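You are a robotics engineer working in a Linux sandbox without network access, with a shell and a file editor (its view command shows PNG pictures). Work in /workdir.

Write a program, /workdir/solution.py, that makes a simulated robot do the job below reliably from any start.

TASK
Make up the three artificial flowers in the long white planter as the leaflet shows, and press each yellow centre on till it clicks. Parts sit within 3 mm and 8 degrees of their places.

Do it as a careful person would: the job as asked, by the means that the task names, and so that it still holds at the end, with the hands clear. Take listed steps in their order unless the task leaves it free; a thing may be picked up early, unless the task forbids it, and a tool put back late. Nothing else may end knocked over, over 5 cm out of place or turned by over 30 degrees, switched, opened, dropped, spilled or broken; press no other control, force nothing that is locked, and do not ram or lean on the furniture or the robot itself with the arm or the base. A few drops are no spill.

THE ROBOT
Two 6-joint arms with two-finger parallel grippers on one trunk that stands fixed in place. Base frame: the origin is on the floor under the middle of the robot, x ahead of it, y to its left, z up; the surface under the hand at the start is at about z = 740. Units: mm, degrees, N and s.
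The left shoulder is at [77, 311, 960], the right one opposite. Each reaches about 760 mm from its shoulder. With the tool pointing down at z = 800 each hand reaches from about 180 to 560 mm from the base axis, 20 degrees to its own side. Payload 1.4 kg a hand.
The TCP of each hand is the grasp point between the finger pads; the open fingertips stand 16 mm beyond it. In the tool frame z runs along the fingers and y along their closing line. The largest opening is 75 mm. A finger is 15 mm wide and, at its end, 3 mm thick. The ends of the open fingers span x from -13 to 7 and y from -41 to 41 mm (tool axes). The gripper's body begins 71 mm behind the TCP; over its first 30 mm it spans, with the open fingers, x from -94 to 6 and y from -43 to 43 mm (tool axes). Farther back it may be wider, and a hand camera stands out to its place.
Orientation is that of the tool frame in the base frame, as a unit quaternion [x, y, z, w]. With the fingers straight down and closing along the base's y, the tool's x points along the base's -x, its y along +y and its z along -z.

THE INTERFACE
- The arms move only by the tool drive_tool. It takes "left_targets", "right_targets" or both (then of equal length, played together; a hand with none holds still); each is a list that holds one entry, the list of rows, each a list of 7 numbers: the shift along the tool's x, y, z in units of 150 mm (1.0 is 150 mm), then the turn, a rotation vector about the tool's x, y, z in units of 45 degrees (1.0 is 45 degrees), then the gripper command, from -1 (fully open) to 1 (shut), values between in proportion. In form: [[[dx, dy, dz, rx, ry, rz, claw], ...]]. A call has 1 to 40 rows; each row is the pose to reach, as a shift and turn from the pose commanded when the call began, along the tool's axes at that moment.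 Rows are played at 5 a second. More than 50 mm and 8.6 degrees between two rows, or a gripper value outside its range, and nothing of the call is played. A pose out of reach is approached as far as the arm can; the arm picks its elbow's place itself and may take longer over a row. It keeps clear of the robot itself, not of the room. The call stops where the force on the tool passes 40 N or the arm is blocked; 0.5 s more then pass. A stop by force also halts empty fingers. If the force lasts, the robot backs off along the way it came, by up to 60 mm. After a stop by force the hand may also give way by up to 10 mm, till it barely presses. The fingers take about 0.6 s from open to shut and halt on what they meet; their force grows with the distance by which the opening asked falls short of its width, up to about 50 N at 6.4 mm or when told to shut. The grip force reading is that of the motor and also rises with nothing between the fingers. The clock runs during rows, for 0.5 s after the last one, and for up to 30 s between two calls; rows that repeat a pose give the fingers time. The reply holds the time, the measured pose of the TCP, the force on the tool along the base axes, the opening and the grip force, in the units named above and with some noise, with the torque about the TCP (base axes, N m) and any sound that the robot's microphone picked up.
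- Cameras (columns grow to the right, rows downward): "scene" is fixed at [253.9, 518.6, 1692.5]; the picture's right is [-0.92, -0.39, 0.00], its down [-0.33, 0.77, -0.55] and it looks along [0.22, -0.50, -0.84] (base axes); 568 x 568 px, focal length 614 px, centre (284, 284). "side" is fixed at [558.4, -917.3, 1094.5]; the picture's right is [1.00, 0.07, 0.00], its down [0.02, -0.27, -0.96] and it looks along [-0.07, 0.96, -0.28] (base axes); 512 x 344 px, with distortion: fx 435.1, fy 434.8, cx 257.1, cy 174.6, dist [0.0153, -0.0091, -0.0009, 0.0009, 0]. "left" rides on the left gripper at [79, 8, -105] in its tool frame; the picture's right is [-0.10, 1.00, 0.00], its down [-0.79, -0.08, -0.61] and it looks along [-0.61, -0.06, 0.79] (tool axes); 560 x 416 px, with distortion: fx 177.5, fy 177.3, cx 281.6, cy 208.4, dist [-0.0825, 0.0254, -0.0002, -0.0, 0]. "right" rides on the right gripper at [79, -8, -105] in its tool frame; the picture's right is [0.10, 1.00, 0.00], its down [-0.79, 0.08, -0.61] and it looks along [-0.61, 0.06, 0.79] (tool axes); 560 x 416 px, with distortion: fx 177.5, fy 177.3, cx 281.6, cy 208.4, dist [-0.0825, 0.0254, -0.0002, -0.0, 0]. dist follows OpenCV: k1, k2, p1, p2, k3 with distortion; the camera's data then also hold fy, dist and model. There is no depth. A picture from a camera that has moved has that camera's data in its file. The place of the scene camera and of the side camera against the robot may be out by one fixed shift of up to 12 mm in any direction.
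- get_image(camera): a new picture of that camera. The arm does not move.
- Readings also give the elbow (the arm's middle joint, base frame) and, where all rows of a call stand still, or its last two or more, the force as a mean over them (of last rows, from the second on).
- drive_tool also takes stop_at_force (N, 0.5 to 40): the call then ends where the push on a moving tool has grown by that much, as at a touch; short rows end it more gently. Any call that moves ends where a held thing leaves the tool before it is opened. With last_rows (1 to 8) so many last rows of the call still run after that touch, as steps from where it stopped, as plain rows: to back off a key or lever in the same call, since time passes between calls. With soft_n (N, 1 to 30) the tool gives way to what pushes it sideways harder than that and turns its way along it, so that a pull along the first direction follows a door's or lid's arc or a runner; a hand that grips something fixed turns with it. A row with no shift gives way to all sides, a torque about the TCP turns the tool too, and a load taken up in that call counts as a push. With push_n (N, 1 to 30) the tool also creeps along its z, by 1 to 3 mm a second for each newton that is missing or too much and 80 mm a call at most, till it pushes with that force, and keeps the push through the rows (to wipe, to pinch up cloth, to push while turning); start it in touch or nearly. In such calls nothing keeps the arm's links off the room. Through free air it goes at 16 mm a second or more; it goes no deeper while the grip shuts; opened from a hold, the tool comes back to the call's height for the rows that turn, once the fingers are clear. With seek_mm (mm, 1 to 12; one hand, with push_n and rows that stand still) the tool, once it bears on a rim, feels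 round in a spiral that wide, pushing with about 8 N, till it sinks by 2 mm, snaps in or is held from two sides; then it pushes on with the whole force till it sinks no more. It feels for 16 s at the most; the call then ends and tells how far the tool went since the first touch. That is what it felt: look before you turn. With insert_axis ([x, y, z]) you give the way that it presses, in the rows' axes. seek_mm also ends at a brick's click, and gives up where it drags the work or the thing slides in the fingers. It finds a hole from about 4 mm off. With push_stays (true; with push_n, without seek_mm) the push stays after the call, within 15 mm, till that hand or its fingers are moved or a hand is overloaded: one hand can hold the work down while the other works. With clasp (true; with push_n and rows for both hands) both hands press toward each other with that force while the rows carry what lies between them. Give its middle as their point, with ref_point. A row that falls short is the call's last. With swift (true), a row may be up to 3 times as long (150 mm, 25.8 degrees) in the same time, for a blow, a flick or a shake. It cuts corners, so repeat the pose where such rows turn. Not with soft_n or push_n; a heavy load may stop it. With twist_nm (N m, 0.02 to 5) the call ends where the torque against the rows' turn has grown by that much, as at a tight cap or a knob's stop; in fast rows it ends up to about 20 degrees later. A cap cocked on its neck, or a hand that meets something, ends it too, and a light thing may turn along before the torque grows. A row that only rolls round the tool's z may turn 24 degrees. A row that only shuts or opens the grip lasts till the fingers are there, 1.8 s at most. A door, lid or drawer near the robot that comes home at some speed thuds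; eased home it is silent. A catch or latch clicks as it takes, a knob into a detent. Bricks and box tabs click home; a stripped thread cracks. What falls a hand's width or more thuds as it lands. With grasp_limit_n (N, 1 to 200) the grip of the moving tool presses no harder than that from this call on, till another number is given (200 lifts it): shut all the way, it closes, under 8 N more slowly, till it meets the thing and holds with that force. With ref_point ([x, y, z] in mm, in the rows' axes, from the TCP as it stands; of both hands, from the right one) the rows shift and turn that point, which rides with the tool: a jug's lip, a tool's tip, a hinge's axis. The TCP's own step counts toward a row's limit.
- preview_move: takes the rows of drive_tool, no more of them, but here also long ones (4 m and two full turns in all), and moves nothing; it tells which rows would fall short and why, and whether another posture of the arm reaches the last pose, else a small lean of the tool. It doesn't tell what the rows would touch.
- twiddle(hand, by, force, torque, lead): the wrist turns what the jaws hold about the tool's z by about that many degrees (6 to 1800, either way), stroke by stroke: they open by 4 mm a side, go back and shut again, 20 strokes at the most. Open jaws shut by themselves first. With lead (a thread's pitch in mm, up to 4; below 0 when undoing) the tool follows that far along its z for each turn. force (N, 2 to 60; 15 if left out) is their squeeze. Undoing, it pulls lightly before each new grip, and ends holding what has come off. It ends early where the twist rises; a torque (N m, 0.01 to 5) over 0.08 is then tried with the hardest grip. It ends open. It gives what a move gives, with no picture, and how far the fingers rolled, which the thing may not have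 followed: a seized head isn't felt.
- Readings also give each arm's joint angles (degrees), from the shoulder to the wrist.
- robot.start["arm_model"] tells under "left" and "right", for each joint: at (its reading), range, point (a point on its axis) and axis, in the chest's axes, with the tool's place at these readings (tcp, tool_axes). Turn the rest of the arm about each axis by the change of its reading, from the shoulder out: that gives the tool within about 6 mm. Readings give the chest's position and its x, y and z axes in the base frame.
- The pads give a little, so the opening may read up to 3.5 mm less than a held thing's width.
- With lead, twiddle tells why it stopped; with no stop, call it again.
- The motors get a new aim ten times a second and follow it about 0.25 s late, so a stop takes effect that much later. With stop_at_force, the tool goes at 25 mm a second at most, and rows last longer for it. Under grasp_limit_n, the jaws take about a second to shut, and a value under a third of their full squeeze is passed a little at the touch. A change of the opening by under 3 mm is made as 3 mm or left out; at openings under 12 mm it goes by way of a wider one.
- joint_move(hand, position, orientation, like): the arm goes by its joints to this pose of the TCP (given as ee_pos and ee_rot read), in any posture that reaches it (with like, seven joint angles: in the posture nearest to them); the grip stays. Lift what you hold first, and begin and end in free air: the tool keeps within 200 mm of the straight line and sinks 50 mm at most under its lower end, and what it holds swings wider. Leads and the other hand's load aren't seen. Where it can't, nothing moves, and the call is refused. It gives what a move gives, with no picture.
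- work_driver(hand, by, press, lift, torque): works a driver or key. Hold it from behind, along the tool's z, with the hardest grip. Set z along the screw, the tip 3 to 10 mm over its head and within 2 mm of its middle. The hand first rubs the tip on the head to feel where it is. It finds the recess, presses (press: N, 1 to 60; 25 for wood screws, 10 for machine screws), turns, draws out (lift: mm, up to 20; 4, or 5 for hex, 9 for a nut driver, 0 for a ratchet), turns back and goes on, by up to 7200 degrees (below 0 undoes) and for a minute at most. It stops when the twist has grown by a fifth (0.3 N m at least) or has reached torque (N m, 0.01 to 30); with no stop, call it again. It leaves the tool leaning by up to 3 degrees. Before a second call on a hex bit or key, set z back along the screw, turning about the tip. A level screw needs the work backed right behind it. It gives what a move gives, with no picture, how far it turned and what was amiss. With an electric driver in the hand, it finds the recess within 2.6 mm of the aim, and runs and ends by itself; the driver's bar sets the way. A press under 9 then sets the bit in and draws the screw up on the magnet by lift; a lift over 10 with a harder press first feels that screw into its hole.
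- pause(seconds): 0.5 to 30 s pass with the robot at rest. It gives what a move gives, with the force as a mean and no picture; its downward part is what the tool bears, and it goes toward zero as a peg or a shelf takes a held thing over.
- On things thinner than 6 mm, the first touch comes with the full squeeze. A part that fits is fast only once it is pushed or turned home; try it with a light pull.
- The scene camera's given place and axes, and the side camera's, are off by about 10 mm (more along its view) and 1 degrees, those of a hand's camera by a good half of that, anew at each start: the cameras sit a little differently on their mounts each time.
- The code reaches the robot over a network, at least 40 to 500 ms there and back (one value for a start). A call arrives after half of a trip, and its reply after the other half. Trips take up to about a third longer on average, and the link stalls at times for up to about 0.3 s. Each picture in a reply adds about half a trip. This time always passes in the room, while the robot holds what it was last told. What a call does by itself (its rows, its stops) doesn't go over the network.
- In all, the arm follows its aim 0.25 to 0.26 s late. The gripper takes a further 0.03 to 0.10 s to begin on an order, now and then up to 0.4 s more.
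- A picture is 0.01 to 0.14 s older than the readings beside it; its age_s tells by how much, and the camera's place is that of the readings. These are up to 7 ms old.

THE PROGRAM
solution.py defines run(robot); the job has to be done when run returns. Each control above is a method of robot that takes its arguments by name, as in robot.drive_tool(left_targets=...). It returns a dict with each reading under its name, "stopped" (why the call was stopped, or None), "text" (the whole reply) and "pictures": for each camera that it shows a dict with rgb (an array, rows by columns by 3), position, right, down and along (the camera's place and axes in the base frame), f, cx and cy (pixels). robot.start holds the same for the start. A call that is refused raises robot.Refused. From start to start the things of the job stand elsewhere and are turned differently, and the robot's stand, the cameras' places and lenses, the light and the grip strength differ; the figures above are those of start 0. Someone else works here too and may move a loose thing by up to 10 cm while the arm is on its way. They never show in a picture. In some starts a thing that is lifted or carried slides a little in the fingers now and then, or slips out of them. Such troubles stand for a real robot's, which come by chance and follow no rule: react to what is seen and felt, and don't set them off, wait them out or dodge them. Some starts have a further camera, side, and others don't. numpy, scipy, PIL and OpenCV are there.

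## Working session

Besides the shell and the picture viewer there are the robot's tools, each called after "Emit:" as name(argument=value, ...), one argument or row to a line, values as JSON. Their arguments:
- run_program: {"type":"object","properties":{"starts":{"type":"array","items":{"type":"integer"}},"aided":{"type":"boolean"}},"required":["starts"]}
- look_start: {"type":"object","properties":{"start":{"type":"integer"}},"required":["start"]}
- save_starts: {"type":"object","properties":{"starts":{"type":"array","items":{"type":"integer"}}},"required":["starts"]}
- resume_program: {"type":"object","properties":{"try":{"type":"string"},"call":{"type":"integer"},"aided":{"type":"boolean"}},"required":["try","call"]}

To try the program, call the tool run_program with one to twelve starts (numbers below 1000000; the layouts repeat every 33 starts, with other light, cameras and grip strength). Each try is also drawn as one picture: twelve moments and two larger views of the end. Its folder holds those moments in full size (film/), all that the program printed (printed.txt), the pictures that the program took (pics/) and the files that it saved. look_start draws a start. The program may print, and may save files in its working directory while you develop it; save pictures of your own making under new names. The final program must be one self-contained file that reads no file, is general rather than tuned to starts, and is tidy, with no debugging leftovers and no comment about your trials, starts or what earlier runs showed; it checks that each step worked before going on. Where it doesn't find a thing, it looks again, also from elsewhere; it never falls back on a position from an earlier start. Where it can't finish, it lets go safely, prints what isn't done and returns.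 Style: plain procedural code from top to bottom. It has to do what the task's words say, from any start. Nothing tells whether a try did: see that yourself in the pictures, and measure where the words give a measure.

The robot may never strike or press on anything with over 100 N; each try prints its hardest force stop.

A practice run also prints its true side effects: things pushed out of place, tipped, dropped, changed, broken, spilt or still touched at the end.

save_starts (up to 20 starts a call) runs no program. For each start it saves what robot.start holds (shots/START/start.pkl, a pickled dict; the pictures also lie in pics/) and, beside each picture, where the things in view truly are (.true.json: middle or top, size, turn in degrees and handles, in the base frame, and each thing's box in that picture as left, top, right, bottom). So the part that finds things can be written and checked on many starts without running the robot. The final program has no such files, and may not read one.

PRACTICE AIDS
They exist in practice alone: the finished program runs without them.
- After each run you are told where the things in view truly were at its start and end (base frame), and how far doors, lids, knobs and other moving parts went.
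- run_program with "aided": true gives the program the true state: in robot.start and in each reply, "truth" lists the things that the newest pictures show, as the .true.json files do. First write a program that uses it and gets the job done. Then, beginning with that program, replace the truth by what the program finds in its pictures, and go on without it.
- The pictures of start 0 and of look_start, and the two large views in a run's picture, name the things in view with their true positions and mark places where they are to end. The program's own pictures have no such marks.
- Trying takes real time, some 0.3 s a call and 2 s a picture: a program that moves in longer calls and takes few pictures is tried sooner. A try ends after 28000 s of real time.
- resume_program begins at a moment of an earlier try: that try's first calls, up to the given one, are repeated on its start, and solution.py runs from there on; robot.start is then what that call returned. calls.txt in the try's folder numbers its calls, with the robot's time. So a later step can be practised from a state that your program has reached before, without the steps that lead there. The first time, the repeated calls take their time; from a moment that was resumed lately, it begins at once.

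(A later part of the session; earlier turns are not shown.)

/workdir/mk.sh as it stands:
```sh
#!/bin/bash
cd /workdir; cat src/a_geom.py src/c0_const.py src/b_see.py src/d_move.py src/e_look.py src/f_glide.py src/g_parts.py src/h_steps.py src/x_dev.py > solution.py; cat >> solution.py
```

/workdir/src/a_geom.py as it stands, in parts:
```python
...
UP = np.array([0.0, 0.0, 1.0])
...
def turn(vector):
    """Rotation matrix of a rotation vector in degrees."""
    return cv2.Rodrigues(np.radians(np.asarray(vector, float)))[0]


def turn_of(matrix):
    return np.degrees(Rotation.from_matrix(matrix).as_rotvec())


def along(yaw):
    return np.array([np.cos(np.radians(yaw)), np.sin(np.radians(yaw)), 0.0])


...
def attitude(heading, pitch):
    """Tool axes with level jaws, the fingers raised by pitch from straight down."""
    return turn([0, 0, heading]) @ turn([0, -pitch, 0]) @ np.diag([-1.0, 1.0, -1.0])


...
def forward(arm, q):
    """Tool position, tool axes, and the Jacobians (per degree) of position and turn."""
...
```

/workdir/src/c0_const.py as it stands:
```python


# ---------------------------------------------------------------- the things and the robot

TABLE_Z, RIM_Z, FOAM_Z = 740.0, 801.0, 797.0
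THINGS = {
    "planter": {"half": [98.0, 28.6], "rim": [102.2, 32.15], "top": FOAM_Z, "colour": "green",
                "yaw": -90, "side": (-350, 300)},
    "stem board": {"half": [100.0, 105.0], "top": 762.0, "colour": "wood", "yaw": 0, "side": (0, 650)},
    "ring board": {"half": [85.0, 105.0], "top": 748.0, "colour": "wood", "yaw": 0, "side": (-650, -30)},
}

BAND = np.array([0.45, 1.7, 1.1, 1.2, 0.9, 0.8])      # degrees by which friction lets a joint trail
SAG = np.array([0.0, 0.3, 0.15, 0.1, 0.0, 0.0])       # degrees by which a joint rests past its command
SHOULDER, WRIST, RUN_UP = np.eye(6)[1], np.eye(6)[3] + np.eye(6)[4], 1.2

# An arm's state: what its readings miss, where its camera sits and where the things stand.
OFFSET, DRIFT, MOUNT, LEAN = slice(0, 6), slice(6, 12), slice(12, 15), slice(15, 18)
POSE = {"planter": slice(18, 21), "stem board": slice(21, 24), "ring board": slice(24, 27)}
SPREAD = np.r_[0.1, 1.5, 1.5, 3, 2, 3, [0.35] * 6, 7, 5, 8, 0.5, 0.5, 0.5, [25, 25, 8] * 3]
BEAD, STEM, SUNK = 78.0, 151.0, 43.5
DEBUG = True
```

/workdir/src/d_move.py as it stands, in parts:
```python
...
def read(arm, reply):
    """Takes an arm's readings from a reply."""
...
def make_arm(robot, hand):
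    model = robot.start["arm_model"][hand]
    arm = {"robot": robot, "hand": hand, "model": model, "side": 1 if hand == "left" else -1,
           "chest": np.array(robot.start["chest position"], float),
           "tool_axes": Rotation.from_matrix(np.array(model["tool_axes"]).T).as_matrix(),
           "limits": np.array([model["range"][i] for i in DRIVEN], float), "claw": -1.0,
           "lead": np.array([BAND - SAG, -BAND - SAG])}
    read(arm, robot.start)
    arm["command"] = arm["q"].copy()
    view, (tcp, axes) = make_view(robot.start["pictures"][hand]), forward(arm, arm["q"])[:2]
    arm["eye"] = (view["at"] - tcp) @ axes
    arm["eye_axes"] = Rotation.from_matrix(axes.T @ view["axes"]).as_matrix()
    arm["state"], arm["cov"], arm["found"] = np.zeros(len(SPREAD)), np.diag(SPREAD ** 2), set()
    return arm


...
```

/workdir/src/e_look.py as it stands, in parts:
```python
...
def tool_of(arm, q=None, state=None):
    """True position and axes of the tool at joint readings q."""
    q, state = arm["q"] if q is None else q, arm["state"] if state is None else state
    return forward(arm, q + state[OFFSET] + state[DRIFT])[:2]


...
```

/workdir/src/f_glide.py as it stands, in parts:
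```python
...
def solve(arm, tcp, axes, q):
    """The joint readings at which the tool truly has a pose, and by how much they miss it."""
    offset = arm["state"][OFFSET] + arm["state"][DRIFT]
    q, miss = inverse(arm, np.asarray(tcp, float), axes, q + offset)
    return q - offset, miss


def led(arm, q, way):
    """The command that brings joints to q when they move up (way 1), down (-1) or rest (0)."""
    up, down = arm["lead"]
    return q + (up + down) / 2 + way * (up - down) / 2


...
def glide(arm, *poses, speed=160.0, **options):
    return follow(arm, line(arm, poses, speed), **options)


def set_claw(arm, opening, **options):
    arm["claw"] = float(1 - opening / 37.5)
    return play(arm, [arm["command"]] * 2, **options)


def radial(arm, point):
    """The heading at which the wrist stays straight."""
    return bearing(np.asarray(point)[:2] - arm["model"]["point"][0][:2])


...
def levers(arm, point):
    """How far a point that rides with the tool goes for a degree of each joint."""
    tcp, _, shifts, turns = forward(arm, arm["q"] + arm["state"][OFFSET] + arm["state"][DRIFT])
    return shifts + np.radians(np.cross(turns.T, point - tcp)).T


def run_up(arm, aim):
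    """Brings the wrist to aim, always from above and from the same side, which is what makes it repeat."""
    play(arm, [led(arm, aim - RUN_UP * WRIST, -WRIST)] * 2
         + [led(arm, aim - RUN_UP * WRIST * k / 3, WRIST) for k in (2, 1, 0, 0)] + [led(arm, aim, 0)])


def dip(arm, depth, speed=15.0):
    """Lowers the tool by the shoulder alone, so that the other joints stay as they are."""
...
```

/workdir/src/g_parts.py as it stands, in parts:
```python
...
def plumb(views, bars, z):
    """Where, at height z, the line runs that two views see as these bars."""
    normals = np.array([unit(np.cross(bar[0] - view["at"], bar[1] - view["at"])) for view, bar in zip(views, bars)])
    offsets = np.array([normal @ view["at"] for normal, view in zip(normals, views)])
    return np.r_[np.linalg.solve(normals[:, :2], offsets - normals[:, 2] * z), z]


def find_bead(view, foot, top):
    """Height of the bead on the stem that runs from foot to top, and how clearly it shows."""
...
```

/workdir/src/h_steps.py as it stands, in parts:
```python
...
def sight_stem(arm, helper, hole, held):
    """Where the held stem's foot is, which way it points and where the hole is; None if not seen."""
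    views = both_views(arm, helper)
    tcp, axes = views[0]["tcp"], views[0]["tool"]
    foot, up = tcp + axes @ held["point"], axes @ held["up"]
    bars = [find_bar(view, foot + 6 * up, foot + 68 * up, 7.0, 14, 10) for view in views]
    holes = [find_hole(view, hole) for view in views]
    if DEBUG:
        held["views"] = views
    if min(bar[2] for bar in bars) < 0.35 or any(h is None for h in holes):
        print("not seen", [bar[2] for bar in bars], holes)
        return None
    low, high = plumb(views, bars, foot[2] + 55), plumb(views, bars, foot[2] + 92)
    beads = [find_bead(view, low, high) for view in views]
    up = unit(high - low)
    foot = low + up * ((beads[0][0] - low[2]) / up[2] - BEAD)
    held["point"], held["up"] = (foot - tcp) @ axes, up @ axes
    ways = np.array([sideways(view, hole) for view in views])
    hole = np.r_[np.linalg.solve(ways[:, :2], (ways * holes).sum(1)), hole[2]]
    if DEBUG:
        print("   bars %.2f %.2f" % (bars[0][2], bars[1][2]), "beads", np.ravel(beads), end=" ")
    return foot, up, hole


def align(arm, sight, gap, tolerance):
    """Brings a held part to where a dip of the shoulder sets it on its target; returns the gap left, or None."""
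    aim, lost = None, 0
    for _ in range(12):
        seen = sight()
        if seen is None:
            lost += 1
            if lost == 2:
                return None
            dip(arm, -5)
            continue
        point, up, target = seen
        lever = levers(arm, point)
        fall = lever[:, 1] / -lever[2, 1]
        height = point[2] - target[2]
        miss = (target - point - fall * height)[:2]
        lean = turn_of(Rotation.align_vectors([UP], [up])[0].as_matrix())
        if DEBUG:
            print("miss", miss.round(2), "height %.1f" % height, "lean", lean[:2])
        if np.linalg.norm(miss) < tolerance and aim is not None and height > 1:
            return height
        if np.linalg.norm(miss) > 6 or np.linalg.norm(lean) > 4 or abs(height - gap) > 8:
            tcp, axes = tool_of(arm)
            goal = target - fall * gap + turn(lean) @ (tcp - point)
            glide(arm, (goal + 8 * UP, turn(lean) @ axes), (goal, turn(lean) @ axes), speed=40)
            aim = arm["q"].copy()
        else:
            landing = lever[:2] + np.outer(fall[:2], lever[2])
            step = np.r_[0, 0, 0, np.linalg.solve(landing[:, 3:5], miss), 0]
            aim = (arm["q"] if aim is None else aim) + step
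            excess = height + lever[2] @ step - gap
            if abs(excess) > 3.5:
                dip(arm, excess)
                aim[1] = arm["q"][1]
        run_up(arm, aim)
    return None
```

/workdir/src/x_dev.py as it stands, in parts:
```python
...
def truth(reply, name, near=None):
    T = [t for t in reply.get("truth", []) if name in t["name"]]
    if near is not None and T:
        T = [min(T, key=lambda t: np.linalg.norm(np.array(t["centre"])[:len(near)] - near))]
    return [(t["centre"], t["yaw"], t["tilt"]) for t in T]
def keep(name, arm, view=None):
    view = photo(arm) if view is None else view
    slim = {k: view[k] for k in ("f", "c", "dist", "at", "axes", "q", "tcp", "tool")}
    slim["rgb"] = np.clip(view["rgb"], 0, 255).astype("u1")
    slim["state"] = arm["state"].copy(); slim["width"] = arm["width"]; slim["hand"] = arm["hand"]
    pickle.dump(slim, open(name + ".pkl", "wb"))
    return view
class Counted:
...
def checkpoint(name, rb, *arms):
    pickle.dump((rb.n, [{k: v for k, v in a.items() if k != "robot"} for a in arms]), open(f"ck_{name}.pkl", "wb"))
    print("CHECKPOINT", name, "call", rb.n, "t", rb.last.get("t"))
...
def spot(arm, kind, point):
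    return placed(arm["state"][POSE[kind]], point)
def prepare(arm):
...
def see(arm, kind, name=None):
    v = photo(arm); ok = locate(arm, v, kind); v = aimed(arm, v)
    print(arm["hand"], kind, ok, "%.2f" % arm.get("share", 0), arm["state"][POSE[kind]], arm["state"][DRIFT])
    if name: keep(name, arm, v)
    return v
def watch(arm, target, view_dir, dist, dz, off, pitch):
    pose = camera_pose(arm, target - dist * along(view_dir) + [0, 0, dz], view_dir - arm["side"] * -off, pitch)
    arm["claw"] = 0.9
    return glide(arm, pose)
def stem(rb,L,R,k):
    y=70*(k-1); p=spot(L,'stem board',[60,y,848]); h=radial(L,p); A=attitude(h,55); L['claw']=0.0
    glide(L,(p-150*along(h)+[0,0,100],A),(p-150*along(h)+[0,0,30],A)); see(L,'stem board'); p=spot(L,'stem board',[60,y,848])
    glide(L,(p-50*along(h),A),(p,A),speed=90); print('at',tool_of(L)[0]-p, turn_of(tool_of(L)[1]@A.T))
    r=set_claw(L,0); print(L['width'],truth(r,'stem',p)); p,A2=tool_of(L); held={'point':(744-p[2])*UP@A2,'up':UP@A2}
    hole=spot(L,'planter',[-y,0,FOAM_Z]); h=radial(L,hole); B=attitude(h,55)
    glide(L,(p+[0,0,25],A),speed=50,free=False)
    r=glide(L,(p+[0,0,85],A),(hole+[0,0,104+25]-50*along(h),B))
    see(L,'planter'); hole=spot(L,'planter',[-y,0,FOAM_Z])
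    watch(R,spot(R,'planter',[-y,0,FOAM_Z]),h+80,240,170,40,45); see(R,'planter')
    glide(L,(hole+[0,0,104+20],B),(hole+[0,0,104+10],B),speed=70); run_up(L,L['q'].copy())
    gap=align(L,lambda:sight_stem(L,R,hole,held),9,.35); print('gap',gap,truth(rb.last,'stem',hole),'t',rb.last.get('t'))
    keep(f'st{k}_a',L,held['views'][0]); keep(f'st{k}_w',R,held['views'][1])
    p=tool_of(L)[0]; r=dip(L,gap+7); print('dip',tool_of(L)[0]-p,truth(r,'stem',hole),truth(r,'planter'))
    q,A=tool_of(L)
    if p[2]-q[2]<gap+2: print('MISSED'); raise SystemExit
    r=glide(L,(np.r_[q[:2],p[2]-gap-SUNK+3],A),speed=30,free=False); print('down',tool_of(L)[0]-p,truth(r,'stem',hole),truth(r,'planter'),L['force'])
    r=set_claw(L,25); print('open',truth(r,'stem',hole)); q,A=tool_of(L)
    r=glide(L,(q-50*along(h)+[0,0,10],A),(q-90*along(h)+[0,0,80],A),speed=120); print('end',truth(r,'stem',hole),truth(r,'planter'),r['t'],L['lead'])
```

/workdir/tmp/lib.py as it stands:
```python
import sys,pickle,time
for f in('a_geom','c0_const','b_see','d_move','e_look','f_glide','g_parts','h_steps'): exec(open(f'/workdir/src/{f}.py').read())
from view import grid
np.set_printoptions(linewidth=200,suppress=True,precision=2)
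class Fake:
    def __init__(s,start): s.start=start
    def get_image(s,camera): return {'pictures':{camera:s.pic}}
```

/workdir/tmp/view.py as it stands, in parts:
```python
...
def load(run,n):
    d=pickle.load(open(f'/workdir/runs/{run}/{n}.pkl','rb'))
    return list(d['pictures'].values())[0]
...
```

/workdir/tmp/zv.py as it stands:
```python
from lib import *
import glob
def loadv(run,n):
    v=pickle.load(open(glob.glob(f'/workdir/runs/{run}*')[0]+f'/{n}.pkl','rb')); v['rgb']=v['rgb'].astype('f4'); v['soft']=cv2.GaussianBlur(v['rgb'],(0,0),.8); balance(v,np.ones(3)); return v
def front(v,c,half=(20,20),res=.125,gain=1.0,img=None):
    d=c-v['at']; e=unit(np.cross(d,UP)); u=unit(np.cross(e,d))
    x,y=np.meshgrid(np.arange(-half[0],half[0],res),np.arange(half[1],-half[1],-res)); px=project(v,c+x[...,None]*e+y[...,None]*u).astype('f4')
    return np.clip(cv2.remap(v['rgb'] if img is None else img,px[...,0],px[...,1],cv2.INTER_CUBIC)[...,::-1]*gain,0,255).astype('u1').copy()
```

```bash
cd /workdir; python - <<'E'
p='src/f_glide.py'; s=open(p).read()
a=s.index('def run_up'); b=s.index('def dip')
s=s[:a]+'''def nudge(arm, step):
    """Moves joints by a fraction of a degree with one short pulse, which gets past their friction."""
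    way = np.sign(step) * (np.abs(step) > 0.03)
    kick = np.where(way > 0, *arm["kick"])
    return play(arm, [led(arm, arm["q"] + way * np.abs(step) / GIVE, way * kick), led(arm, arm["q"] + step, 0)])


'''+s[b:]
open(p,'w').write(s)
p='src/c0_const.py'; s=open(p).read()
s=s.replace("SHOULDER, WRIST, RUN_UP = np.eye(6)[1], np.eye(6)[3] + np.eye(6)[4], 1.2","SHOULDER = np.eye(6)[1]\nKICK = np.array([1.3, 1.3, 1.3, 1.55, 1.25, 1.3])     # bands by which a pulse has to lead to move a joint\nGIVE = 0.46                                           # share of the rest of a pulse that the joint follows")
open(p,'w').write(s)
p='src/d_move.py'; s=open(p).read()
s=s.replace('''"lead": np.array([BAND - SAG, -BAND - SAG])}''','''"lead": np.array([BAND - SAG, -BAND - SAG]), "kick": np.array([KICK, KICK])}''')
open(p,'w').write(s)
p='src/h_steps.py'; s=open(p).read()
a=s.index('def align')
s=s[:a]+'''def align(arm, sight, gap, tolerance):
    """Brings a held part to where a dip of the shoulder sets it on its target; returns the gap left, or None."""
    asked, lost = None, 0
    for _ in range(14):
        seen = sight()
        if seen is None:
            lost, asked = lost + 1, None
            if lost == 2:
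                return None
            dip(arm, -5)
            continue
        point, up, target = seen
        lever = levers(arm, point)
        fall = lever[:, 1] / -lever[2, 1]
        height = point[2] - target[2]
        miss = (target - point - fall * height)[:2]
        lean = turn_of(Rotation.align_vectors([UP], [up])[0].as_matrix())
        step = np.r_[0, 0, 0, np.linalg.solve((lever[:2] + np.outer(fall[:2], lever[2]))[:, 3:5], miss), 0]
        if DEBUG:
            print("miss", miss, "h %.1f" % height, "lean", lean[:2], "step", step[3:5], "dq", (arm["q"] - arm.get("q0", 0))[3:5], "kick", arm["kick"][:, 3:5].ravel())
            arm["q0"] = arm["q"].copy()
        if asked is not None:
            for side, sign in enumerate((1, -1)):
                small = (asked * sign > 0.03) & (asked * sign < 0.7)
                arm["kick"][side] += small * np.clip(0.8 * sign * step, -0.15, 0.15)
        asked = None
        if np.linalg.norm(miss) < tolerance and height > 1.5:
            return height
        excess = height + lever[2] @ step - gap
        if np.linalg.norm(miss) > 6 or np.linalg.norm(lean) > 4 or abs(height - gap) > 10:
            tcp, axes = tool_of(arm)
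            goal = target - fall * gap + turn(lean) @ (tcp - point)
            glide(arm, (goal + 8 * UP, turn(lean) @ axes), (goal, turn(lean) @ axes), speed=40)
            continue
        if abs(excess) > 4.5:
            dip(arm, excess)
        asked = step * (np.abs(step) * np.linalg.norm(lever[:2], axis=0) > 0.5 * tolerance)
        nudge(arm, asked)
    return None
'''
s=s.replace('''    low, high = plumb(views, bars, foot[2] + 55), plumb(views, bars, foot[2] + 92)
    beads = [find_bead(view, low, high) for view in views]
''','''    low, high = plumb(views, bars, foot[2] + 55), plumb(views, bars, foot[2] + 92)
    beads = [find_bead(views[1], low, high)]
    low, high = plumb(views, bars, beads[0][0] - 9), plumb(views, bars, beads[0][0] + 9)
    beads.insert(0, find_bead(views[0], low, high))
''')
open(p,'w').write(s)
p='src/x_dev.py'; s=open(p).read()
a=s.index('def stem(')
s=s[:a]+'''LOG=[]
_play=play
def play(arm,commands,**o):
    r=_play(arm,commands,**o); LOG.append((arm['hand'],arm['command'].copy(),arm['q'].copy(),arm['force'],np.array(r[arm['hand']+'_moment']),r['t'])); return r
def dump(): pickle.dump(LOG,open('LOG.pkl','wb'))
def stem(rb,L,R,k):
    y=70*(k-1); p=spot(L,'stem board',[60,y,848]); h=radial(L,p); A=attitude(h,55); L['claw']=0.0
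    glide(L,(p-150*along(h)+[0,0,100],A),(p-150*along(h)+[0,0,30],A)); see(L,'stem board'); p=spot(L,'stem board',[60,y,848])
    glide(L,(p-50*along(h),A),(p,A),speed=90); print('at',tool_of(L)[0]-p, turn_of(tool_of(L)[1]@A.T))
    r=set_claw(L,0); print(L['width'],truth(r,'stem',p)); p,A2=tool_of(L); held={'point':(744-p[2])*UP@A2,'up':UP@A2}
    hole=spot(L,'planter',[-y,0,FOAM_Z]); h=radial(L,hole); B=attitude(h,55)
    glide(L,(p+[0,0,25],A),speed=50,free=False)
    r=glide(L,(p+[0,0,85],A),(hole+[0,0,104+25]-50*along(h),B))
    see(L,'planter'); hole=spot(L,'planter',[-y,0,FOAM_Z])
    watch(R,spot(R,'planter',[-y,0,FOAM_Z]),h+80,240,170,40,45); see(R,'planter')
    glide(L,(hole+[0,0,104+20],B),(hole+[0,0,104+10],B),speed=70)
    def sight():
        s=sight_stem(L,R,hole,held)
        return s and (s[0],s[1],s[2]-.3*along(h))
    for attempt in range(4):
        gap=align(L,sight,9,.35); print('gap',gap,truth(rb.last,'stem',hole),'t',rb.last.get('t'))
        keep(f'st{k}_a',L,held['views'][0]); keep(f'st{k}_w',R,held['views'][1])
        if gap is None: continue
        p=tool_of(L)[0]; r=dip(L,gap+12); print('dip',tool_of(L)[0]-p,truth(r,'stem',hole),truth(r,'planter'))
        q,A=tool_of(L)
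        if p[2]-q[2]>gap+4: break
        print('MISSED'); dip(L,-10)
    else: dump(); raise SystemExit
    r=glide(L,(np.r_[q[:2],p[2]-gap-SUNK+3],A),speed=30,free=False); print('down',tool_of(L)[0]-p,truth(r,'stem',hole),truth(r,'planter'),L['force'])
    r=set_claw(L,25); print('open',truth(r,'stem',hole)); q,A=tool_of(L)
    r=glide(L,(q-50*along(h)+[0,0,10],A),(q-90*along(h)+[0,0,80],A),speed=120); print('end',truth(r,'stem',hole),truth(r,'planter'),r['t'],L['lead'].ravel())
'''
open(p,'w').write(s)
E
./mk.sh <<'E'
def run(robot):
    import sys; sys.stdout=open('out.txt','w',buffering=1); np.set_printoptions(precision=2)
    rb=Counted(robot); L,R=make_arm(rb,'left'),make_arm(rb,'right')
    prepare(R); prepare(L)
    for k in range(3):
        stem(rb,L,R,k); checkpoint(f's{k}',rb,L,R); dump()
E
```

```text
(no output)
```

Emit:
run_program(
  starts=[0,2,14,31],
  aided=true,
)

```text
start 0: the program ran to its end; ended at 142 s after 106 calls; force stops 0; side effects: none; picture: runs/017_start0/film.png
truly, at the start (base frame, mm): flower planter middle [531.0, -54.0, 770.0], turned -84.0 degrees; flower stem middle [647.0, 336.0, 819.0], turned 60.0 degrees; leaf collar middle [587.0, 371.0, 772.0], turned -30.0 degrees; large petal ring middle [570.0, -323.0, 756.0], turned 93.0 degrees; small petal ring middle [489.0, -398.0, 757.0], turned 93.0 degrees; flower stem middle [612.0, 275.0, 819.0], turned 60.0 degrees; leaf collar middle [551.0, 310.0, 772.0], turned -30.0 degrees; large petal ring middle [574.0, -393.0, 756.0], turned 93.0 degrees; small petal ring middle [482.0, -258.0, 757.0], turned 93.0 degrees; flower stem middle [576.0, 215.0, 819.0], turned 60.0 degrees; leaf collar middle [516.0, 250.0, 772.0], turned -30.0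 degrees; large petal ring middle [567.0, -253.0, 756.0], turned 93.0 degrees; small petal ring middle [485.0, -328.0, 757.0], turned 93.0 degrees; flower centre middle [528.0, 405.0, 770.0], turned 60.0 degrees; flower centre middle [493.0, 345.0, 770.0], turned 60.0 degrees; flower centre middle [457.0, 285.0, 770.0], turned 60.0 degrees
truly, at the end (base frame, mm): flower planter middle [532.0, -54.0, 770.0], turned -84.0 degrees; flower stem middle [525.0, 16.0, 829.0], turned 28.0 degrees; leaf collar middle [587.0, 370.0, 772.0], turned -31.0 degrees; large petal ring middle [570.0, -323.0, 756.0], turned 93.0 degrees; small petal ring middle [489.0, -398.0, 757.0], turned 93.0 degrees; flower stem middle [532.0, -54.0, 849.0], turned 27.0 degrees; leaf collar middle [551.0, 310.0, 772.0], turned -31.0 degrees; large petal ring middle [574.0, -393.0, 756.0], turned 93.0 degrees; small petal ring middle [482.0, -258.0, 757.0], turned 93.0 degrees; flower stem middle [539.0, -124.0, 829.0], turned 30.0 degrees; leaf collar middle [516.0, 250.0, 772.0], turned -31.0 degrees; large petal ring middle [567.0, -253.0, 756.0], turned 93.0 degrees; small petal ring middle [485.0, -328.0, 757.0], turned 93.0 degrees; flower centre middle [529.0, 405.0, 770.0], turned 59.0 degrees; flower centre middle [493.0, 345.0, 770.0], turned 59.0 degrees; flower centre middle [457.0, 285.0, 770.0], turned 59.0 degrees

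start 2: the program ran to its end; ended at 146 s after 99 calls; force stops 0; side effects: none; picture: runs/017_start2/film.png
truly, at the start (base frame, mm): flower planter middle [533.0, -47.0, 770.0], turned -100.0 degrees; flower stem middle [608.0, 382.0, 819.0], turned 113.0 degrees; leaf collar middle [543.0, 354.0, 772.0], turned 23.0 degrees; large petal ring middle [549.0, -321.0, 756.0], turned 96.0 degrees; small petal ring middle [472.0, -400.0, 757.0], turned 96.0 degrees; flower stem middle [635.0, 317.0, 819.0], turned 113.0 degrees; leaf collar middle [570.0, 290.0, 772.0], turned 23.0 degrees; large petal ring middle [556.0, -391.0, 756.0], turned 96.0 degrees; small petal ring middle [458.0, -261.0, 757.0], turned 96.0 degrees; flower stem middle [662.0, 252.0, 819.0], turned 113.0 degrees; leaf collar middle [597.0, 225.0, 772.0], turned 23.0 degrees; large petal ring middle [542.0, -251.0, 756.0], turned 96.0 degrees; small petal ring middle [465.0, -330.0, 757.0], turned 96.0 degrees; flower centre middle [480.0, 328.0, 770.0], turned 113.0 degrees; flower centre middle [508.0, 263.0, 770.0], turned 113.0 degrees; flower centre middle [535.0, 199.0, 770.0], turned 113.0 degrees
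truly, at the end (base frame, mm): flower planter middle [534.0, -48.0, 770.0], turned -100.0 degrees; flower stem middle [546.0, 22.0, 829.0], turned 73.0 degrees; leaf collar middle [543.0, 354.0, 772.0], turned 23.0 degrees; large petal ring middle [549.0, -321.0, 756.0], turned 96.0 degrees; small petal ring middle [472.0, -400.0, 757.0], turned 96.0 degrees; flower stem middle [534.0, -48.0, 849.0], turned 74.0 degrees; leaf collar middle [570.0, 290.0, 772.0], turned 23.0 degrees; large petal ring middle [556.0, -391.0, 756.0], turned 96.0 degrees; small petal ring middle [458.0, -261.0, 757.0], turned 96.0 degrees; flower stem middle [522.0, -117.0, 829.0], turned 78.0 degrees; leaf collar middle [597.0, 225.0, 772.0], turned 23.0 degrees; large petal ring middle [542.0, -251.0, 756.0], turned 96.0 degrees; small petal ring middle [465.0, -330.0, 757.0], turned 96.0 degrees; flower centre middle [480.0, 328.0, 770.0], turned 113.0 degrees; flower centre middle [507.0, 264.0, 770.0], turned 113.0 degrees; flower centre middle [535.0, 199.0, 770.0], turned 113.0 degrees

start 14: the program ran to its end; ended at 140 s after 108 calls; force stops 0; side effects: none; picture: runs/017_start14/film.png
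truly, at the start (base frame, mm): flower planter middle [544.0, -54.0, 770.0], turned -91.0 degrees; flower stem middle [661.0, 371.0, 819.0], turned 80.0 degrees; leaf collar middle [592.0, 383.0, 772.0], turned -10.0 degrees; large petal ring middle [557.0, -324.0, 756.0], turned 111.0 degrees; small petal ring middle [503.0, -421.0, 757.0], turned 111.0 degrees; flower stem middle [649.0, 302.0, 819.0], turned 80.0 degrees; leaf collar middle [580.0, 314.0, 772.0], turned -10.0 degrees; large petal ring middle [582.0, -389.0, 756.0], turned 111.0 degrees; small petal ring middle [453.0, -290.0, 757.0], turned 111.0 degrees; flower stem middle [636.0, 233.0, 819.0], turned 80.0 degrees; leaf collar middle [567.0, 245.0, 772.0], turned -10.0 degrees; large petal ring middle [532.0, -259.0, 756.0], turned 111.0 degrees; small petal ring middle [478.0, -355.0, 757.0], turned 111.0 degrees; flower centre middle [525.0, 395.0, 770.0], turned 80.0 degrees; flower centre middle [513.0, 326.0, 770.0], turned 80.0 degrees; flower centre middle [501.0, 258.0, 770.0], turned 80.0 degrees
truly, at the end (base frame, mm): flower planter middle [545.0, -55.0, 770.0], turned -91.0 degrees; flower stem middle [546.0, 15.0, 829.0], turned 44.0 degrees; leaf collar middle [592.0, 383.0, 772.0], turned -10.0 degrees; large petal ring middle [557.0, -324.0, 756.0], turned 111.0 degrees; small petal ring middle [503.0, -421.0, 757.0], turned 111.0 degrees; flower stem middle [545.0, -55.0, 849.0], turned 43.0 degrees; leaf collar middle [580.0, 314.0, 772.0], turned -10.0 degrees; large petal ring middle [582.0, -389.0, 756.0], turned 111.0 degrees; small petal ring middle [453.0, -290.0, 757.0], turned 111.0 degrees; flower stem middle [544.0, -125.0, 829.0], turned 41.0 degrees; leaf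 collar middle [567.0, 245.0, 772.0], turned -10.0 degrees; large petal ring middle [532.0, -259.0, 756.0], turned 111.0 degrees; small petal ring middle [478.0, -355.0, 757.0], turned 111.0 degrees; flower centre middle [525.0, 395.0, 770.0], turned 80.0 degrees; flower centre middle [513.0, 326.0, 770.0], turned 80.0 degrees; flower centre middle [500.0, 257.0, 770.0], turned 80.0 degrees

start 31: the program ran to its end; ended at 129 s after 100 calls; force stops 0; side effects: none; picture: runs/017_start31/film.png
truly, at the start (base frame, mm): flower planter middle [555.0, -40.0, 770.0], turned -110.0 degrees; flower stem middle [620.0, 396.0, 819.0], turned 97.0 degrees; leaf collar middle [551.0, 387.0, 772.0], turned 7.0 degrees; large petal ring middle [562.0, -325.0, 756.0], turned 96.0 degrees; small petal ring middle [485.0, -404.0, 757.0], turned 96.0 degrees; flower stem middle [629.0, 326.0, 819.0], turned 97.0 degrees; leaf collar middle [559.0, 318.0, 772.0], turned 7.0 degrees; large petal ring middle [569.0, -394.0, 756.0], turned 96.0 degrees; small petal ring middle [470.0, -265.0, 757.0], turned 96.0 degrees; flower stem middle [637.0, 257.0, 819.0], turned 97.0 degrees; leaf collar middle [568.0, 248.0, 772.0], turned 7.0 degrees; large petal ring middle [554.0, -255.0, 756.0], turned 96.0 degrees; small petal ring middle [477.0, -335.0, 757.0], turned 96.0 degrees; flower centre middle [483.0, 379.0, 770.0], turned 97.0 degrees; flower centre middle [492.0, 310.0, 770.0], turned 97.0 degrees; flower centre middle [500.0, 240.0, 770.0], turned 97.0 degrees
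truly, at the end (base frame, mm): flower planter middle [555.0, -40.0, 770.0], turned -110.0 degrees; flower stem middle [579.0, 26.0, 829.0], turned 60.0 degrees; leaf collar middle [551.0, 387.0, 772.0], turned 7.0 degrees; large petal ring middle [562.0, -325.0, 756.0], turned 96.0 degrees; small petal ring middle [485.0, -404.0, 757.0], turned 96.0 degrees; flower stem middle [555.0, -40.0, 849.0], turned 63.0 degrees; leaf collar middle [559.0, 317.0, 772.0], turned 7.0 degrees; large petal ring middle [569.0, -394.0, 756.0], turned 96.0 degrees; small petal ring middle [470.0, -265.0, 757.0], turned 96.0 degrees; flower stem middle [530.0, -105.0, 829.0], turned 63.0 degrees; leaf collar middle [568.0, 248.0, 772.0], turned 7.0 degrees; large petal ring middle [554.0, -255.0, 756.0], turned 96.0 degrees; small petal ring middle [477.0, -335.0, 757.0], turned 96.0 degrees; flower centre middle [500.0, 240.0, 770.0], turned 97.0 degrees; flower leaflet middle [818.0, -57.0, 873.0], turned -96.0 degrees; petal board middle [522.0, -330.0, 748.0], turned -84.0 degrees
```

```bash
cd /workdir; for s in 0 14; do cut -c1-190 runs/017_start$s/out.txt | sed 's/bars [0-9. ]*beads//' ; done | grep -v "True"
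```

```text
at [-0.69 -1.    1.45] [-0.12 -0.24 -0.01]
5.5 [([576.0, 214.0, 820.0], 59.0, 1)]
    [876.08   1.61 874.34   1.35] miss [-3.25  3.79] h 1.1 lean [0.34 0.54] step [1.18 0.16] dq [16.58 90.67] kick [1.55 1.25 1.55 1.25]
    [879.8    1.53 877.44   1.56] miss [-0.17 -0.33] h 4.8 lean [-0.28  0.03] step [-0.02 -0.09] dq [1.76 0.37] kick [1.55 1.25 1.55 1.25]
    [879.85   1.53 877.31   1.47] miss [-0.15 -0.33] h 4.9 lean [-0.22  0.02] step [-0.02 -0.09] dq [-0.45 -0.13] kick [1.55 1.18 1.55 1.25]
    [879.86   1.55 877.2    1.4 ] miss [1.49 0.83] h 4.9 lean [-0.11 -0.22] step [-0.13  0.39] dq [ 0.04 -0.35] kick [1.55 1.18 1.55 1.32]
    [881.23   1.55 879.49   1.37] miss [-2.18  0.86] h 6.2 lean [-0.09  0.41] step [ 0.52 -0.2 ] dq [-0.29  0.57] kick [1.55 1.18 1.55 1.17]
    [879.62   1.56 877.06   1.38] miss [ 0.37 -0.72] h 4.6 lean [-0.33 -0.1 ] step [-0.18 -0.07] dq [ 0.8  -0.14] kick [1.55 1.03 1.4  1.17]
    [880.02   1.46 877.45   1.4 ] miss [ 0.12 -0.32] h 5.0 lean [-0.45 -0.12] step [-0.07 -0.04] dq [-0.46 -0.03] kick [1.41 1.03 1.4  1.22]
gap 5.025903938812462 [([539.0, -125.0, 878.0], 30.0, 2)] t None
dip [ 0.4   0.72 -9.6 ] [([539.0, -125.0, 869.0], 30.0, 2)] [([531.0, -54.0, 770.0], -84.0, 0)]
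down [  0.37   0.25 -39.17] [([539.0, -125.0, 839.0], 30.0, 2)] [([531.0, -54.0, 770.0], -84.0, 0)] [-3.2  2.4 -0.2]
open [([538.0, -123.0, 829.0], 30.0, 0)]
end [([538.0, -123.0, 829.0], 30.0, 0)] [([531.0, -54.0, 770.0], -84.0, 0)] 59.2 [ 0.49  1.4   0.96  1.29  0.9   0.8  -0.44 -2.02 -1.34 -1.28 -0.85 -0.8 ]
CHECKPOINT s0 call 45 t 59.2
at [0.44 1.06 2.28] [-0.12 -0.21  0.09]
5.5 [([612.0, 274.0, 820.0], 60.0, 0)]
    [878.49   1.33 879.38   1.94] miss [1.59 0.98] h 3.5 lean [-0.03  0.46] step [-0.17  0.43] dq [-11.19  -1.44] kick [1.41 1.03 1.46 1.26]
    [884.38   1.33 884.63   1.85] miss [0.56 0.21] h 9.4 lean [0.16 0.77] step [-0.08  0.13] dq [-0.11  0.47] kick [1.41 1.03 1.46 1.26]
    [884.68   1.27 885.31   1.74] miss [0.05 0.64] h 9.7 lean [0.49 1.22] step [0.08 0.13] dq [-0.17  0.09] kick [1.41 1.13 1.52 1.26]
    [884.24   1.31 885.24   1.79] miss [-0.28 -0.51] h 9.3 lean [0.15 0.83] step [-0.02 -0.14] dq [0.2  0.04] kick [1.41 1.24 1.45 1.26]
    [884.42   1.36 885.57   1.87] miss [-0.04 -0.31] h 9.4 lean [0.13 0.87] step [-0.04 -0.07] dq [-0.01 -0.15] kick [1.39 1.12 1.45 1.26]
gap 9.432506633789103 [([538.0, -123.0, 829.0], 30.0, 0)] t None
dip [ -1.     0.02 -14.53] [([538.0, -123.0, 829.0], 30.0, 0)] [([531.0, -54.0, 770.0], -84.0, 0)]
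down [  1.29  -1.2  -36.38] [([534.0, -55.0, 850.0], 27.0, 2)] [([532.0, -54.0, 770.0], -84.0, 0)] [-2.4  1.5  2.6]
open [([532.0, -54.0, 849.0], 27.0, 0)]
end [([532.0, -54.0, 849.0], 27.0, 0)] [([532.0, -54.0, 770.0], -84.0, 0)] 99.6 [ 0.53  1.34  0.92  1.21  0.9   0.8  -0.44 -1.91 -1.31 -1.18 -0.85 -0.8 ]
CHECKPOINT s1 call 74 t 99.6
at [ 0.55 -0.08  2.49] [-0.24 -0.37 -0.02]
5.4 [([648.0, 334.0, 820.0], 60.0, 1)]
    [874.69   0.66 874.19   1.94] miss [0.88 1.62] h -0.3 lean [-0.1   0.34] step [0.02 0.46] dq [-5.91  0.53] kick [1.39 1.12 1.45 1.31]
    [883.22   0.83 881.58   1.73] miss [0.62 0.24] h 8.2 lean [0.14 1.09] step [-0.1   0.13] dq [-0.02  0.63] kick [1.39 1.12 1.45 1.31]
    [884.13   0.92 882.04   1.72] miss [ 0.28 -0.68] h 9.1 lean [0.05 1.17] step [-0.14 -0.11] dq [0.1  0.28] kick [1.39 1.23 1.45 1.31]
    [884.14   0.9  882.17   1.77] miss [ 0.38 -0.4 ] h 9.2 lean [0.1  1.18] step [-0.13 -0.03] dq [-0.29 -0.09] kick [1.39 1.14 1.57 1.31]
    [885.39   1.46 884.27   1.74] miss [-2.15  1.41] h 10.4 lean [0.47 1.64] step [0.63 0.02] dq [-0.49 -0.07] kick [1.39 1.14 1.67 1.34]
    [883.95   1.08 882.52   1.77] miss [-0.17  0.1 ] h 9.0 lean [0.26 1.42] step [ 0.05 -0.  ] dq [ 0.61 -0.06] kick [1.39 1.14 1.52 1.34]
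gap 8.978238593753076 [([532.0, -54.0, 849.0], 27.0, 0)] t None
dip [ -0.11   0.29 -16.95] [([526.0, 15.0, 867.0], 27.0, 2)] [([532.0, -54.0, 770.0], -84.0, 0)]
down [  0.31   1.02 -49.39] [([526.0, 15.0, 834.0], 27.0, 1)] [([532.0, -54.0, 770.0], -84.0, 0)] [-2.2 -0.1 -1.3]
open [([525.0, 16.0, 829.0], 28.0, 0)]
end [([525.0, 16.0, 829.0], 28.0, 0)] [([532.0, -54.0, 770.0], -84.0, 0)] 141.8 [ 0.53  1.33  0.9   1.27  0.92  0.8  -0.44 -1.79 -1.35 -1.21 -0.85 -0.8 ]
CHECKPOINT s2 call 106 t 141.8
at [0.76 0.02 4.52] [-0.44 -0.41  0.24]
5.3 [([636.0, 233.0, 819.0], 80.0, 0)]
    [873.76   1.8  874.55   1.12] miss [-2.29 -1.34] h -1.2 lean [0.01 0.42] step [ 0.2  -0.62] dq [11.79 89.36] kick [1.55 1.25 1.55 1.25]
    [885.42   1.64 886.28   1.2 ] miss [ 1.03 -2.58] h 10.4 lean [-0.22 -0.02] step [-0.57 -0.31] dq [ 3.  -0.1] kick [1.55 1.25 1.55 1.25]
    [887.6    1.59 887.98   1.06] miss [-0.11  0.21] h 12.6 lean [0.54 0.57] step [0.05 0.02] dq [-0.4  -0.39] kick [1.55 1.25 1.55 1.25]
gap 12.6108157631719 [([546.0, -127.0, 887.0], 46.0, 1)] t None
dip [ -0.97   0.07 -21.14] [([545.0, -126.0, 866.0], 46.0, 3)] [([544.0, -54.0, 770.0], -91.0, 0)]
down [ -1.14   0.44 -43.57] [([545.0, -125.0, 844.0], 46.0, 2)] [([544.0, -54.0, 770.0], -91.0, 0)] [-3.6  3.6  0.4]
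open [([543.0, -124.0, 829.0], 41.0, 0)]
end [([543.0, -124.0, 829.0], 41.0, 0)] [([544.0, -54.0, 770.0], -91.0, 0)] 51.0 [ 0.47  1.46  0.83  1.03  0.9   0.8  -0.45 -2.02 -1.27 -1.06 -0.96 -0.82]
CHECKPOINT s0 call 32 t 51.0
at [-0.33 -1.79  1.7 ] [-0.17 -0.13 -0.03]
5.8 [([649.0, 301.0, 820.0], 80.0, 1)]
    [874.89   1.9  874.93   1.75] miss [-0.41  2.41] h -0.1 lean [0.24 0.53] step [0.42 0.41] dq [-11.19  -0.12] kick [1.55 1.25 1.51 1.23]
    [881.54   1.69 881.27   1.61] miss [0.77 0.65] h 6.5 lean [0.06 0.46] step [-0.06  0.24] dq [0.58 0.25] kick [1.55 1.25 1.51 1.23]
    [881.98   1.63 881.9    1.74] miss [0.13 0.8 ] h 7.0 lean [0.27 0.8 ] step [0.09 0.18] dq [-0.07  0.05] kick [1.5  1.4  1.51 1.23]
    [880.3    1.89 880.37   1.93] miss [ 1.89 -1.07] h 5.3 lean [-0.2   0.28] step [-0.51  0.06] dq [0.57 0.09] kick [1.5  1.54 1.44 1.23]
    [881.72   1.72 881.66   1.75] miss [ 0.56 -0.4 ] h 6.7 lean [-0.1  0.4] step [-0.17  0.  ] dq [-0.41  0.15] kick [1.35 1.59 1.44 1.23]
    [882.5    1.71 882.08   1.79] miss [-0.34  0.25] h 7.5 lean [0.25 0.84] step [0.1 0. ] dq [-0.12  0.06] kick [1.35 1.59 1.57 1.23]
    [882.46   1.68 882.15   1.71] miss [-0.41  0.37] h 7.5 lean [0.29 0.86] step [0.13 0.01] dq [ 0.01 -0.01] kick [1.35 1.59 1.49 1.23]
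    [881.53   1.75 881.7    1.83] miss [ 0.51 -0.18] h 6.5 lean [0.24 0.68] step [-0.12  0.04] dq [ 0.24 -0.07] kick [1.46 1.59 1.49 1.23]
    [882.18   1.69 882.41   1.75] miss [-0.15  0.28] h 7.2 lean [0.27 0.84] step [0.07 0.03] dq [-0.3  -0.02] kick [1.36 1.59 1.49 1.23]
gap 7.192807383332706 [([543.0, -124.0, 829.0], 41.0, 0)] t None
dip [ -0.35   0.34 -14.52] [([545.0, -56.0, 868.0], 43.0, 2)] [([544.0, -54.0, 770.0], -91.0, 0)]
down [  1.15  -0.84 -33.82] [([547.0, -57.0, 849.0], 43.0, 2)] [([545.0, -55.0, 770.0], -91.0, 0)] [-1.6  1.2  3. ]
open [([545.0, -55.0, 849.0], 43.0, 0)]
end [([545.0, -55.0, 849.0], 43.0, 0)] [([545.0, -55.0, 770.0], -91.0, 0)] 97.0 [ 0.49  1.47  0.83  1.08  0.9   0.8  -0.45 -1.95 -1.33 -1.08 -0.96 -0.82]
CHECKPOINT s1 call 73 t 97.0
at [0.34 0.82 3.25] [-0.06 -0.3   0.22]
5.4 [([661.0, 369.0, 820.0], 80.0, 1)]
    [878.37   0.84 878.46   1.7 ] miss [1.04 2.45] h 3.4 lean [0.41 0.8 ] step [0.08 0.65] dq [-6.47 -0.9 ] kick [1.36 1.59 1.43 1.23]
    [884.26   0.69 883.84   1.53] miss [-0.01 -0.47] h 9.3 lean [0.28 1.6 ] step [-0.06 -0.1 ] dq [0.31 0.64] kick [1.36 1.59 1.43 1.23]
    [884.73   0.75 884.49   1.56] miss [-0.55 -0.04] h 9.8 lean [0.29 1.55] step [ 0.11 -0.08] dq [-0.11  0.07] kick [1.32 1.51 1.43 1.23]
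    [883.57   0.68 883.48   1.68] miss [ 0.47 -0.64] h 8.6 lean [0.3  1.55] step [-0.18 -0.08] dq [ 0.31 -0.09] kick [1.32 1.51 1.35 1.3 ]
    [883.9    0.62 883.5    1.5 ] miss [ 0.45 -0.28] h 8.9 lean [0.26 1.37] step [-0.13 -0.  ] dq [-0.07  0.06] kick [1.17 1.51 1.35 1.36]
    [884.79   0.69 884.26   1.45] miss [-0.4   0.22] h 9.8 lean [0.31 1.5 ] step [ 0.11 -0.  ] dq [-0.12 -0.17] kick [1.17 1.51 1.45 1.36]
    [884.27   0.65 884.06   1.71] miss [-0.12  0.13] h 9.3 lean [0.34 1.5 ] step [0.04 0.01] dq [-0.1   0.01] kick [1.17 1.51 1.36 1.36]
gap 9.294406041997263 [([545.0, -55.0, 849.0], 43.0, 0)] t None
dip [ -0.58  -0.45 -17.42] [([548.0, 14.0, 867.0], 45.0, 2)] [([545.0, -55.0, 770.0], -91.0, 0)]
down [ -0.37  -0.75 -46.55] [([548.0, 14.0, 838.0], 45.0, 2)] [([545.0, -55.0, 770.0], -91.0, 0)] [ 0.8 -0.6  1.4]
open [([546.0, 15.0, 829.0], 44.0, 0)]
end [([546.0, 15.0, 829.0], 44.0, 0)] [([545.0, -55.0, 770.0], -91.0, 0)] 139.6 [ 0.49  1.59  0.74  1.    0.93  0.8  -0.45 -1.8  -1.33 -1.02 -0.96 -0.82]
CHECKPOINT s2 call 108 t 139.6
```

```bash
cd /workdir/tmp; python -c "
import cv2; print(cv2.imread('leaf.png').shape)"
```

```text
(1150, 1800, 3)
```

View /workdir/tmp/leaf.png

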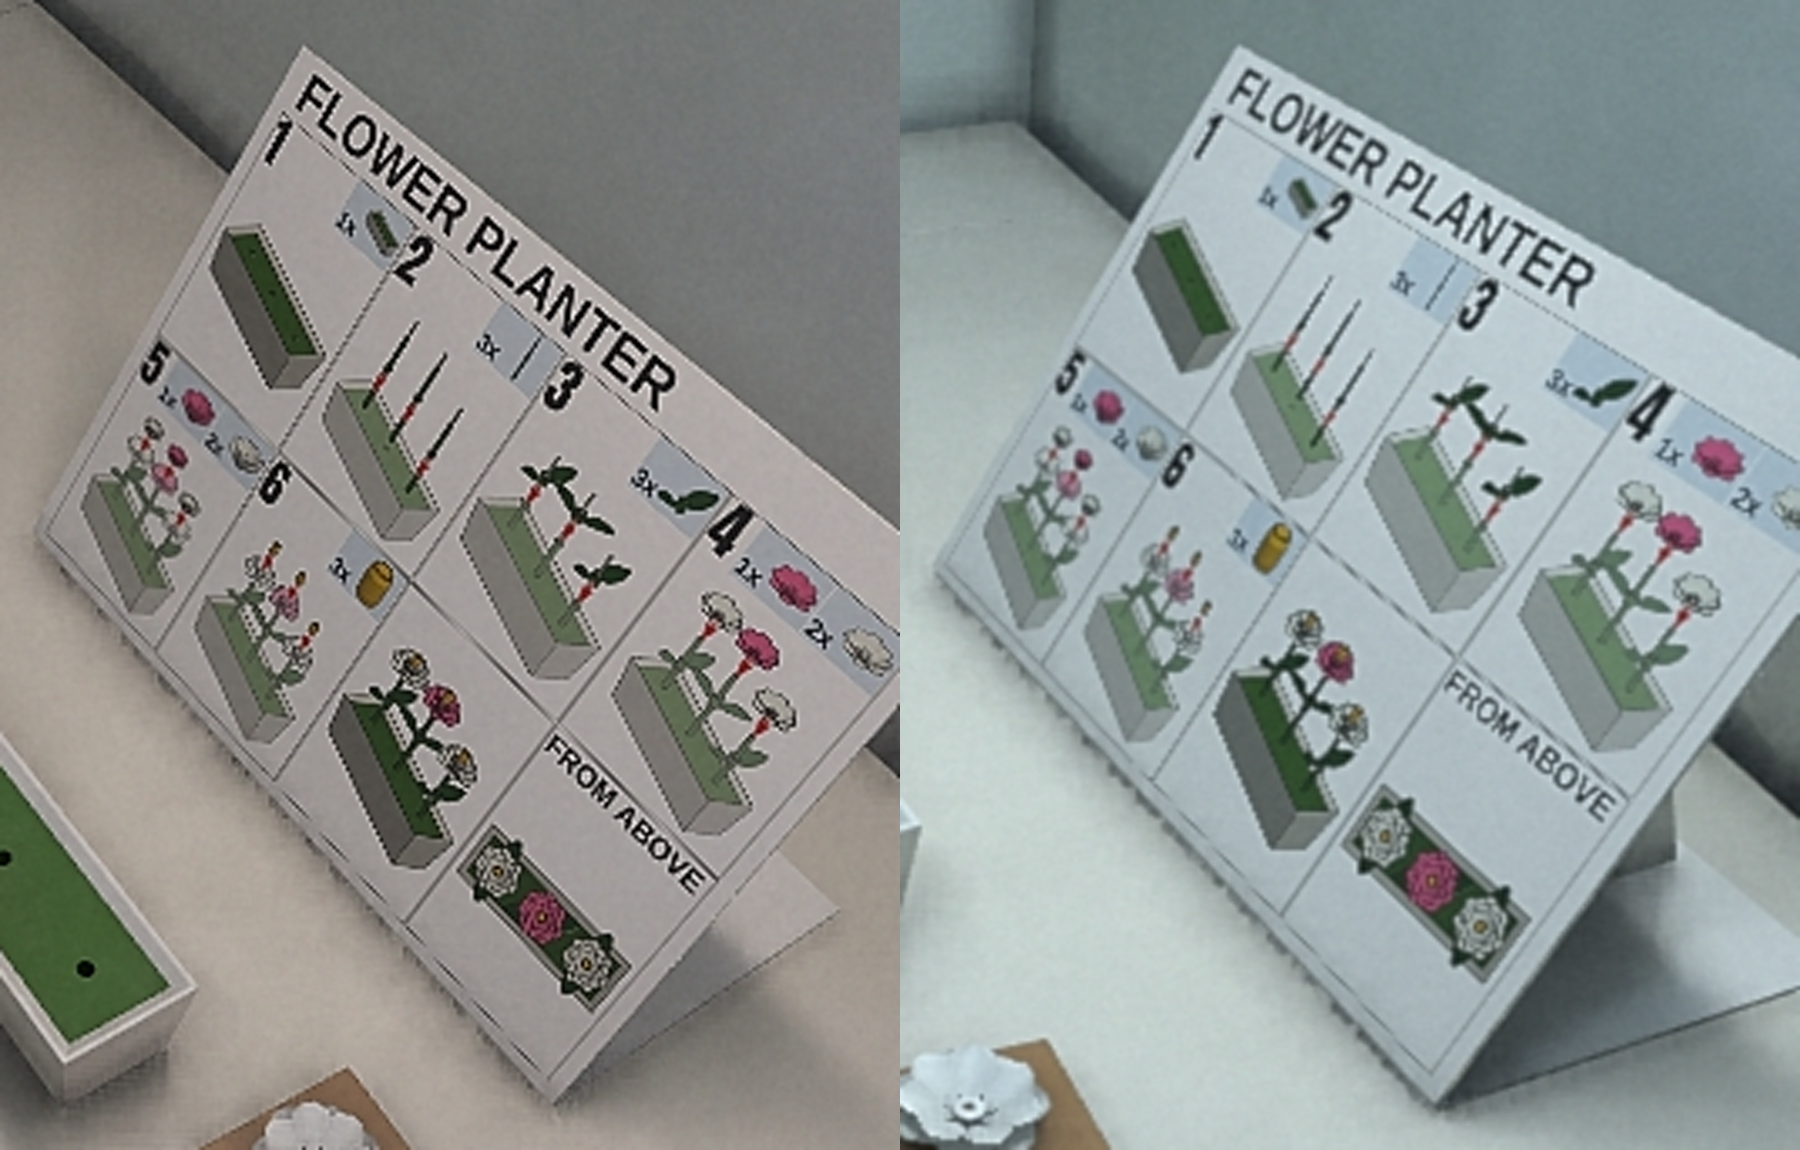

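```bash
cd /workdir/tmp; cat > t13.py <<'E'
from zv import *
for s in (0,2,14,31):
    st=pickle.load(open(f'/workdir/shots/{s}/start.pkl','rb')); arms={h:make_arm(Fake(st),h) for h in('left','right')}
    L=pickle.load(open(f'/workdir/runs/017_start{s}/LOG.pkl','rb')); E=[];T=[]
    for h,c,q,f,m,t in L:
        if h!='left': continue
        _,_,jp,jr=forward(arms[h],q); tau=np.degrees(jp).T@f/1000+jr.T@m
        E.append(c-q);T.append(tau)
    E=np.array(E);T=np.array(T)
    print(s,[ '%.3f(%.2f,%.2f)'%(*np.polyfit(E[:,j],T[:,j],1),np.corrcoef(E[:,j],T[:,j])[0,1]) for j in range(6)], E.std(0), T.std(0))
E
python t13.py; python view.py 004_start0 3 a0 a1 a2
```

```text
0 ['-0.267(0.00,-0.09)', '-0.880(0.11,-0.50)', '-1.344(-0.09,-0.43)', '0.095(0.09,0.06)', '-0.061(-0.00,-0.14)', '-0.047(-0.00,-0.20)'] [0.09 0.32 0.24 0.29 0.18 0.13] [0.26 0.57 0.76 0.48 0.08 0.03]
2 ['0.721(0.02,0.20)', '-0.665(0.17,-0.47)', '-1.363(-0.07,-0.42)', '0.305(0.16,0.23)', '-0.019(0.00,-0.03)', '-0.115(-0.00,-0.46)'] [0.09 0.36 0.25 0.35 0.18 0.16] [0.35 0.51 0.8  0.47 0.1  0.04]
14 ['-0.397(0.01,-0.10)', '-0.838(0.26,-0.54)', '-1.020(0.04,-0.32)', '-0.044(0.17,-0.03)', '-0.004(0.00,-0.01)', '-0.155(0.00,-0.62)'] [0.07 0.37 0.22 0.32 0.15 0.17] [0.28 0.57 0.68 0.41 0.08 0.04]
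31 ['-1.145(0.04,-0.34)', '-1.053(0.20,-0.51)', '-1.801(-0.09,-0.60)', '0.713(0.18,0.41)', '0.129(-0.00,0.30)', '-0.145(0.00,-0.49)'] [0.08 0.28 0.24 0.24 0.19 0.13] [0.28 0.58 0.71 0.42 0.08 0.04]
```

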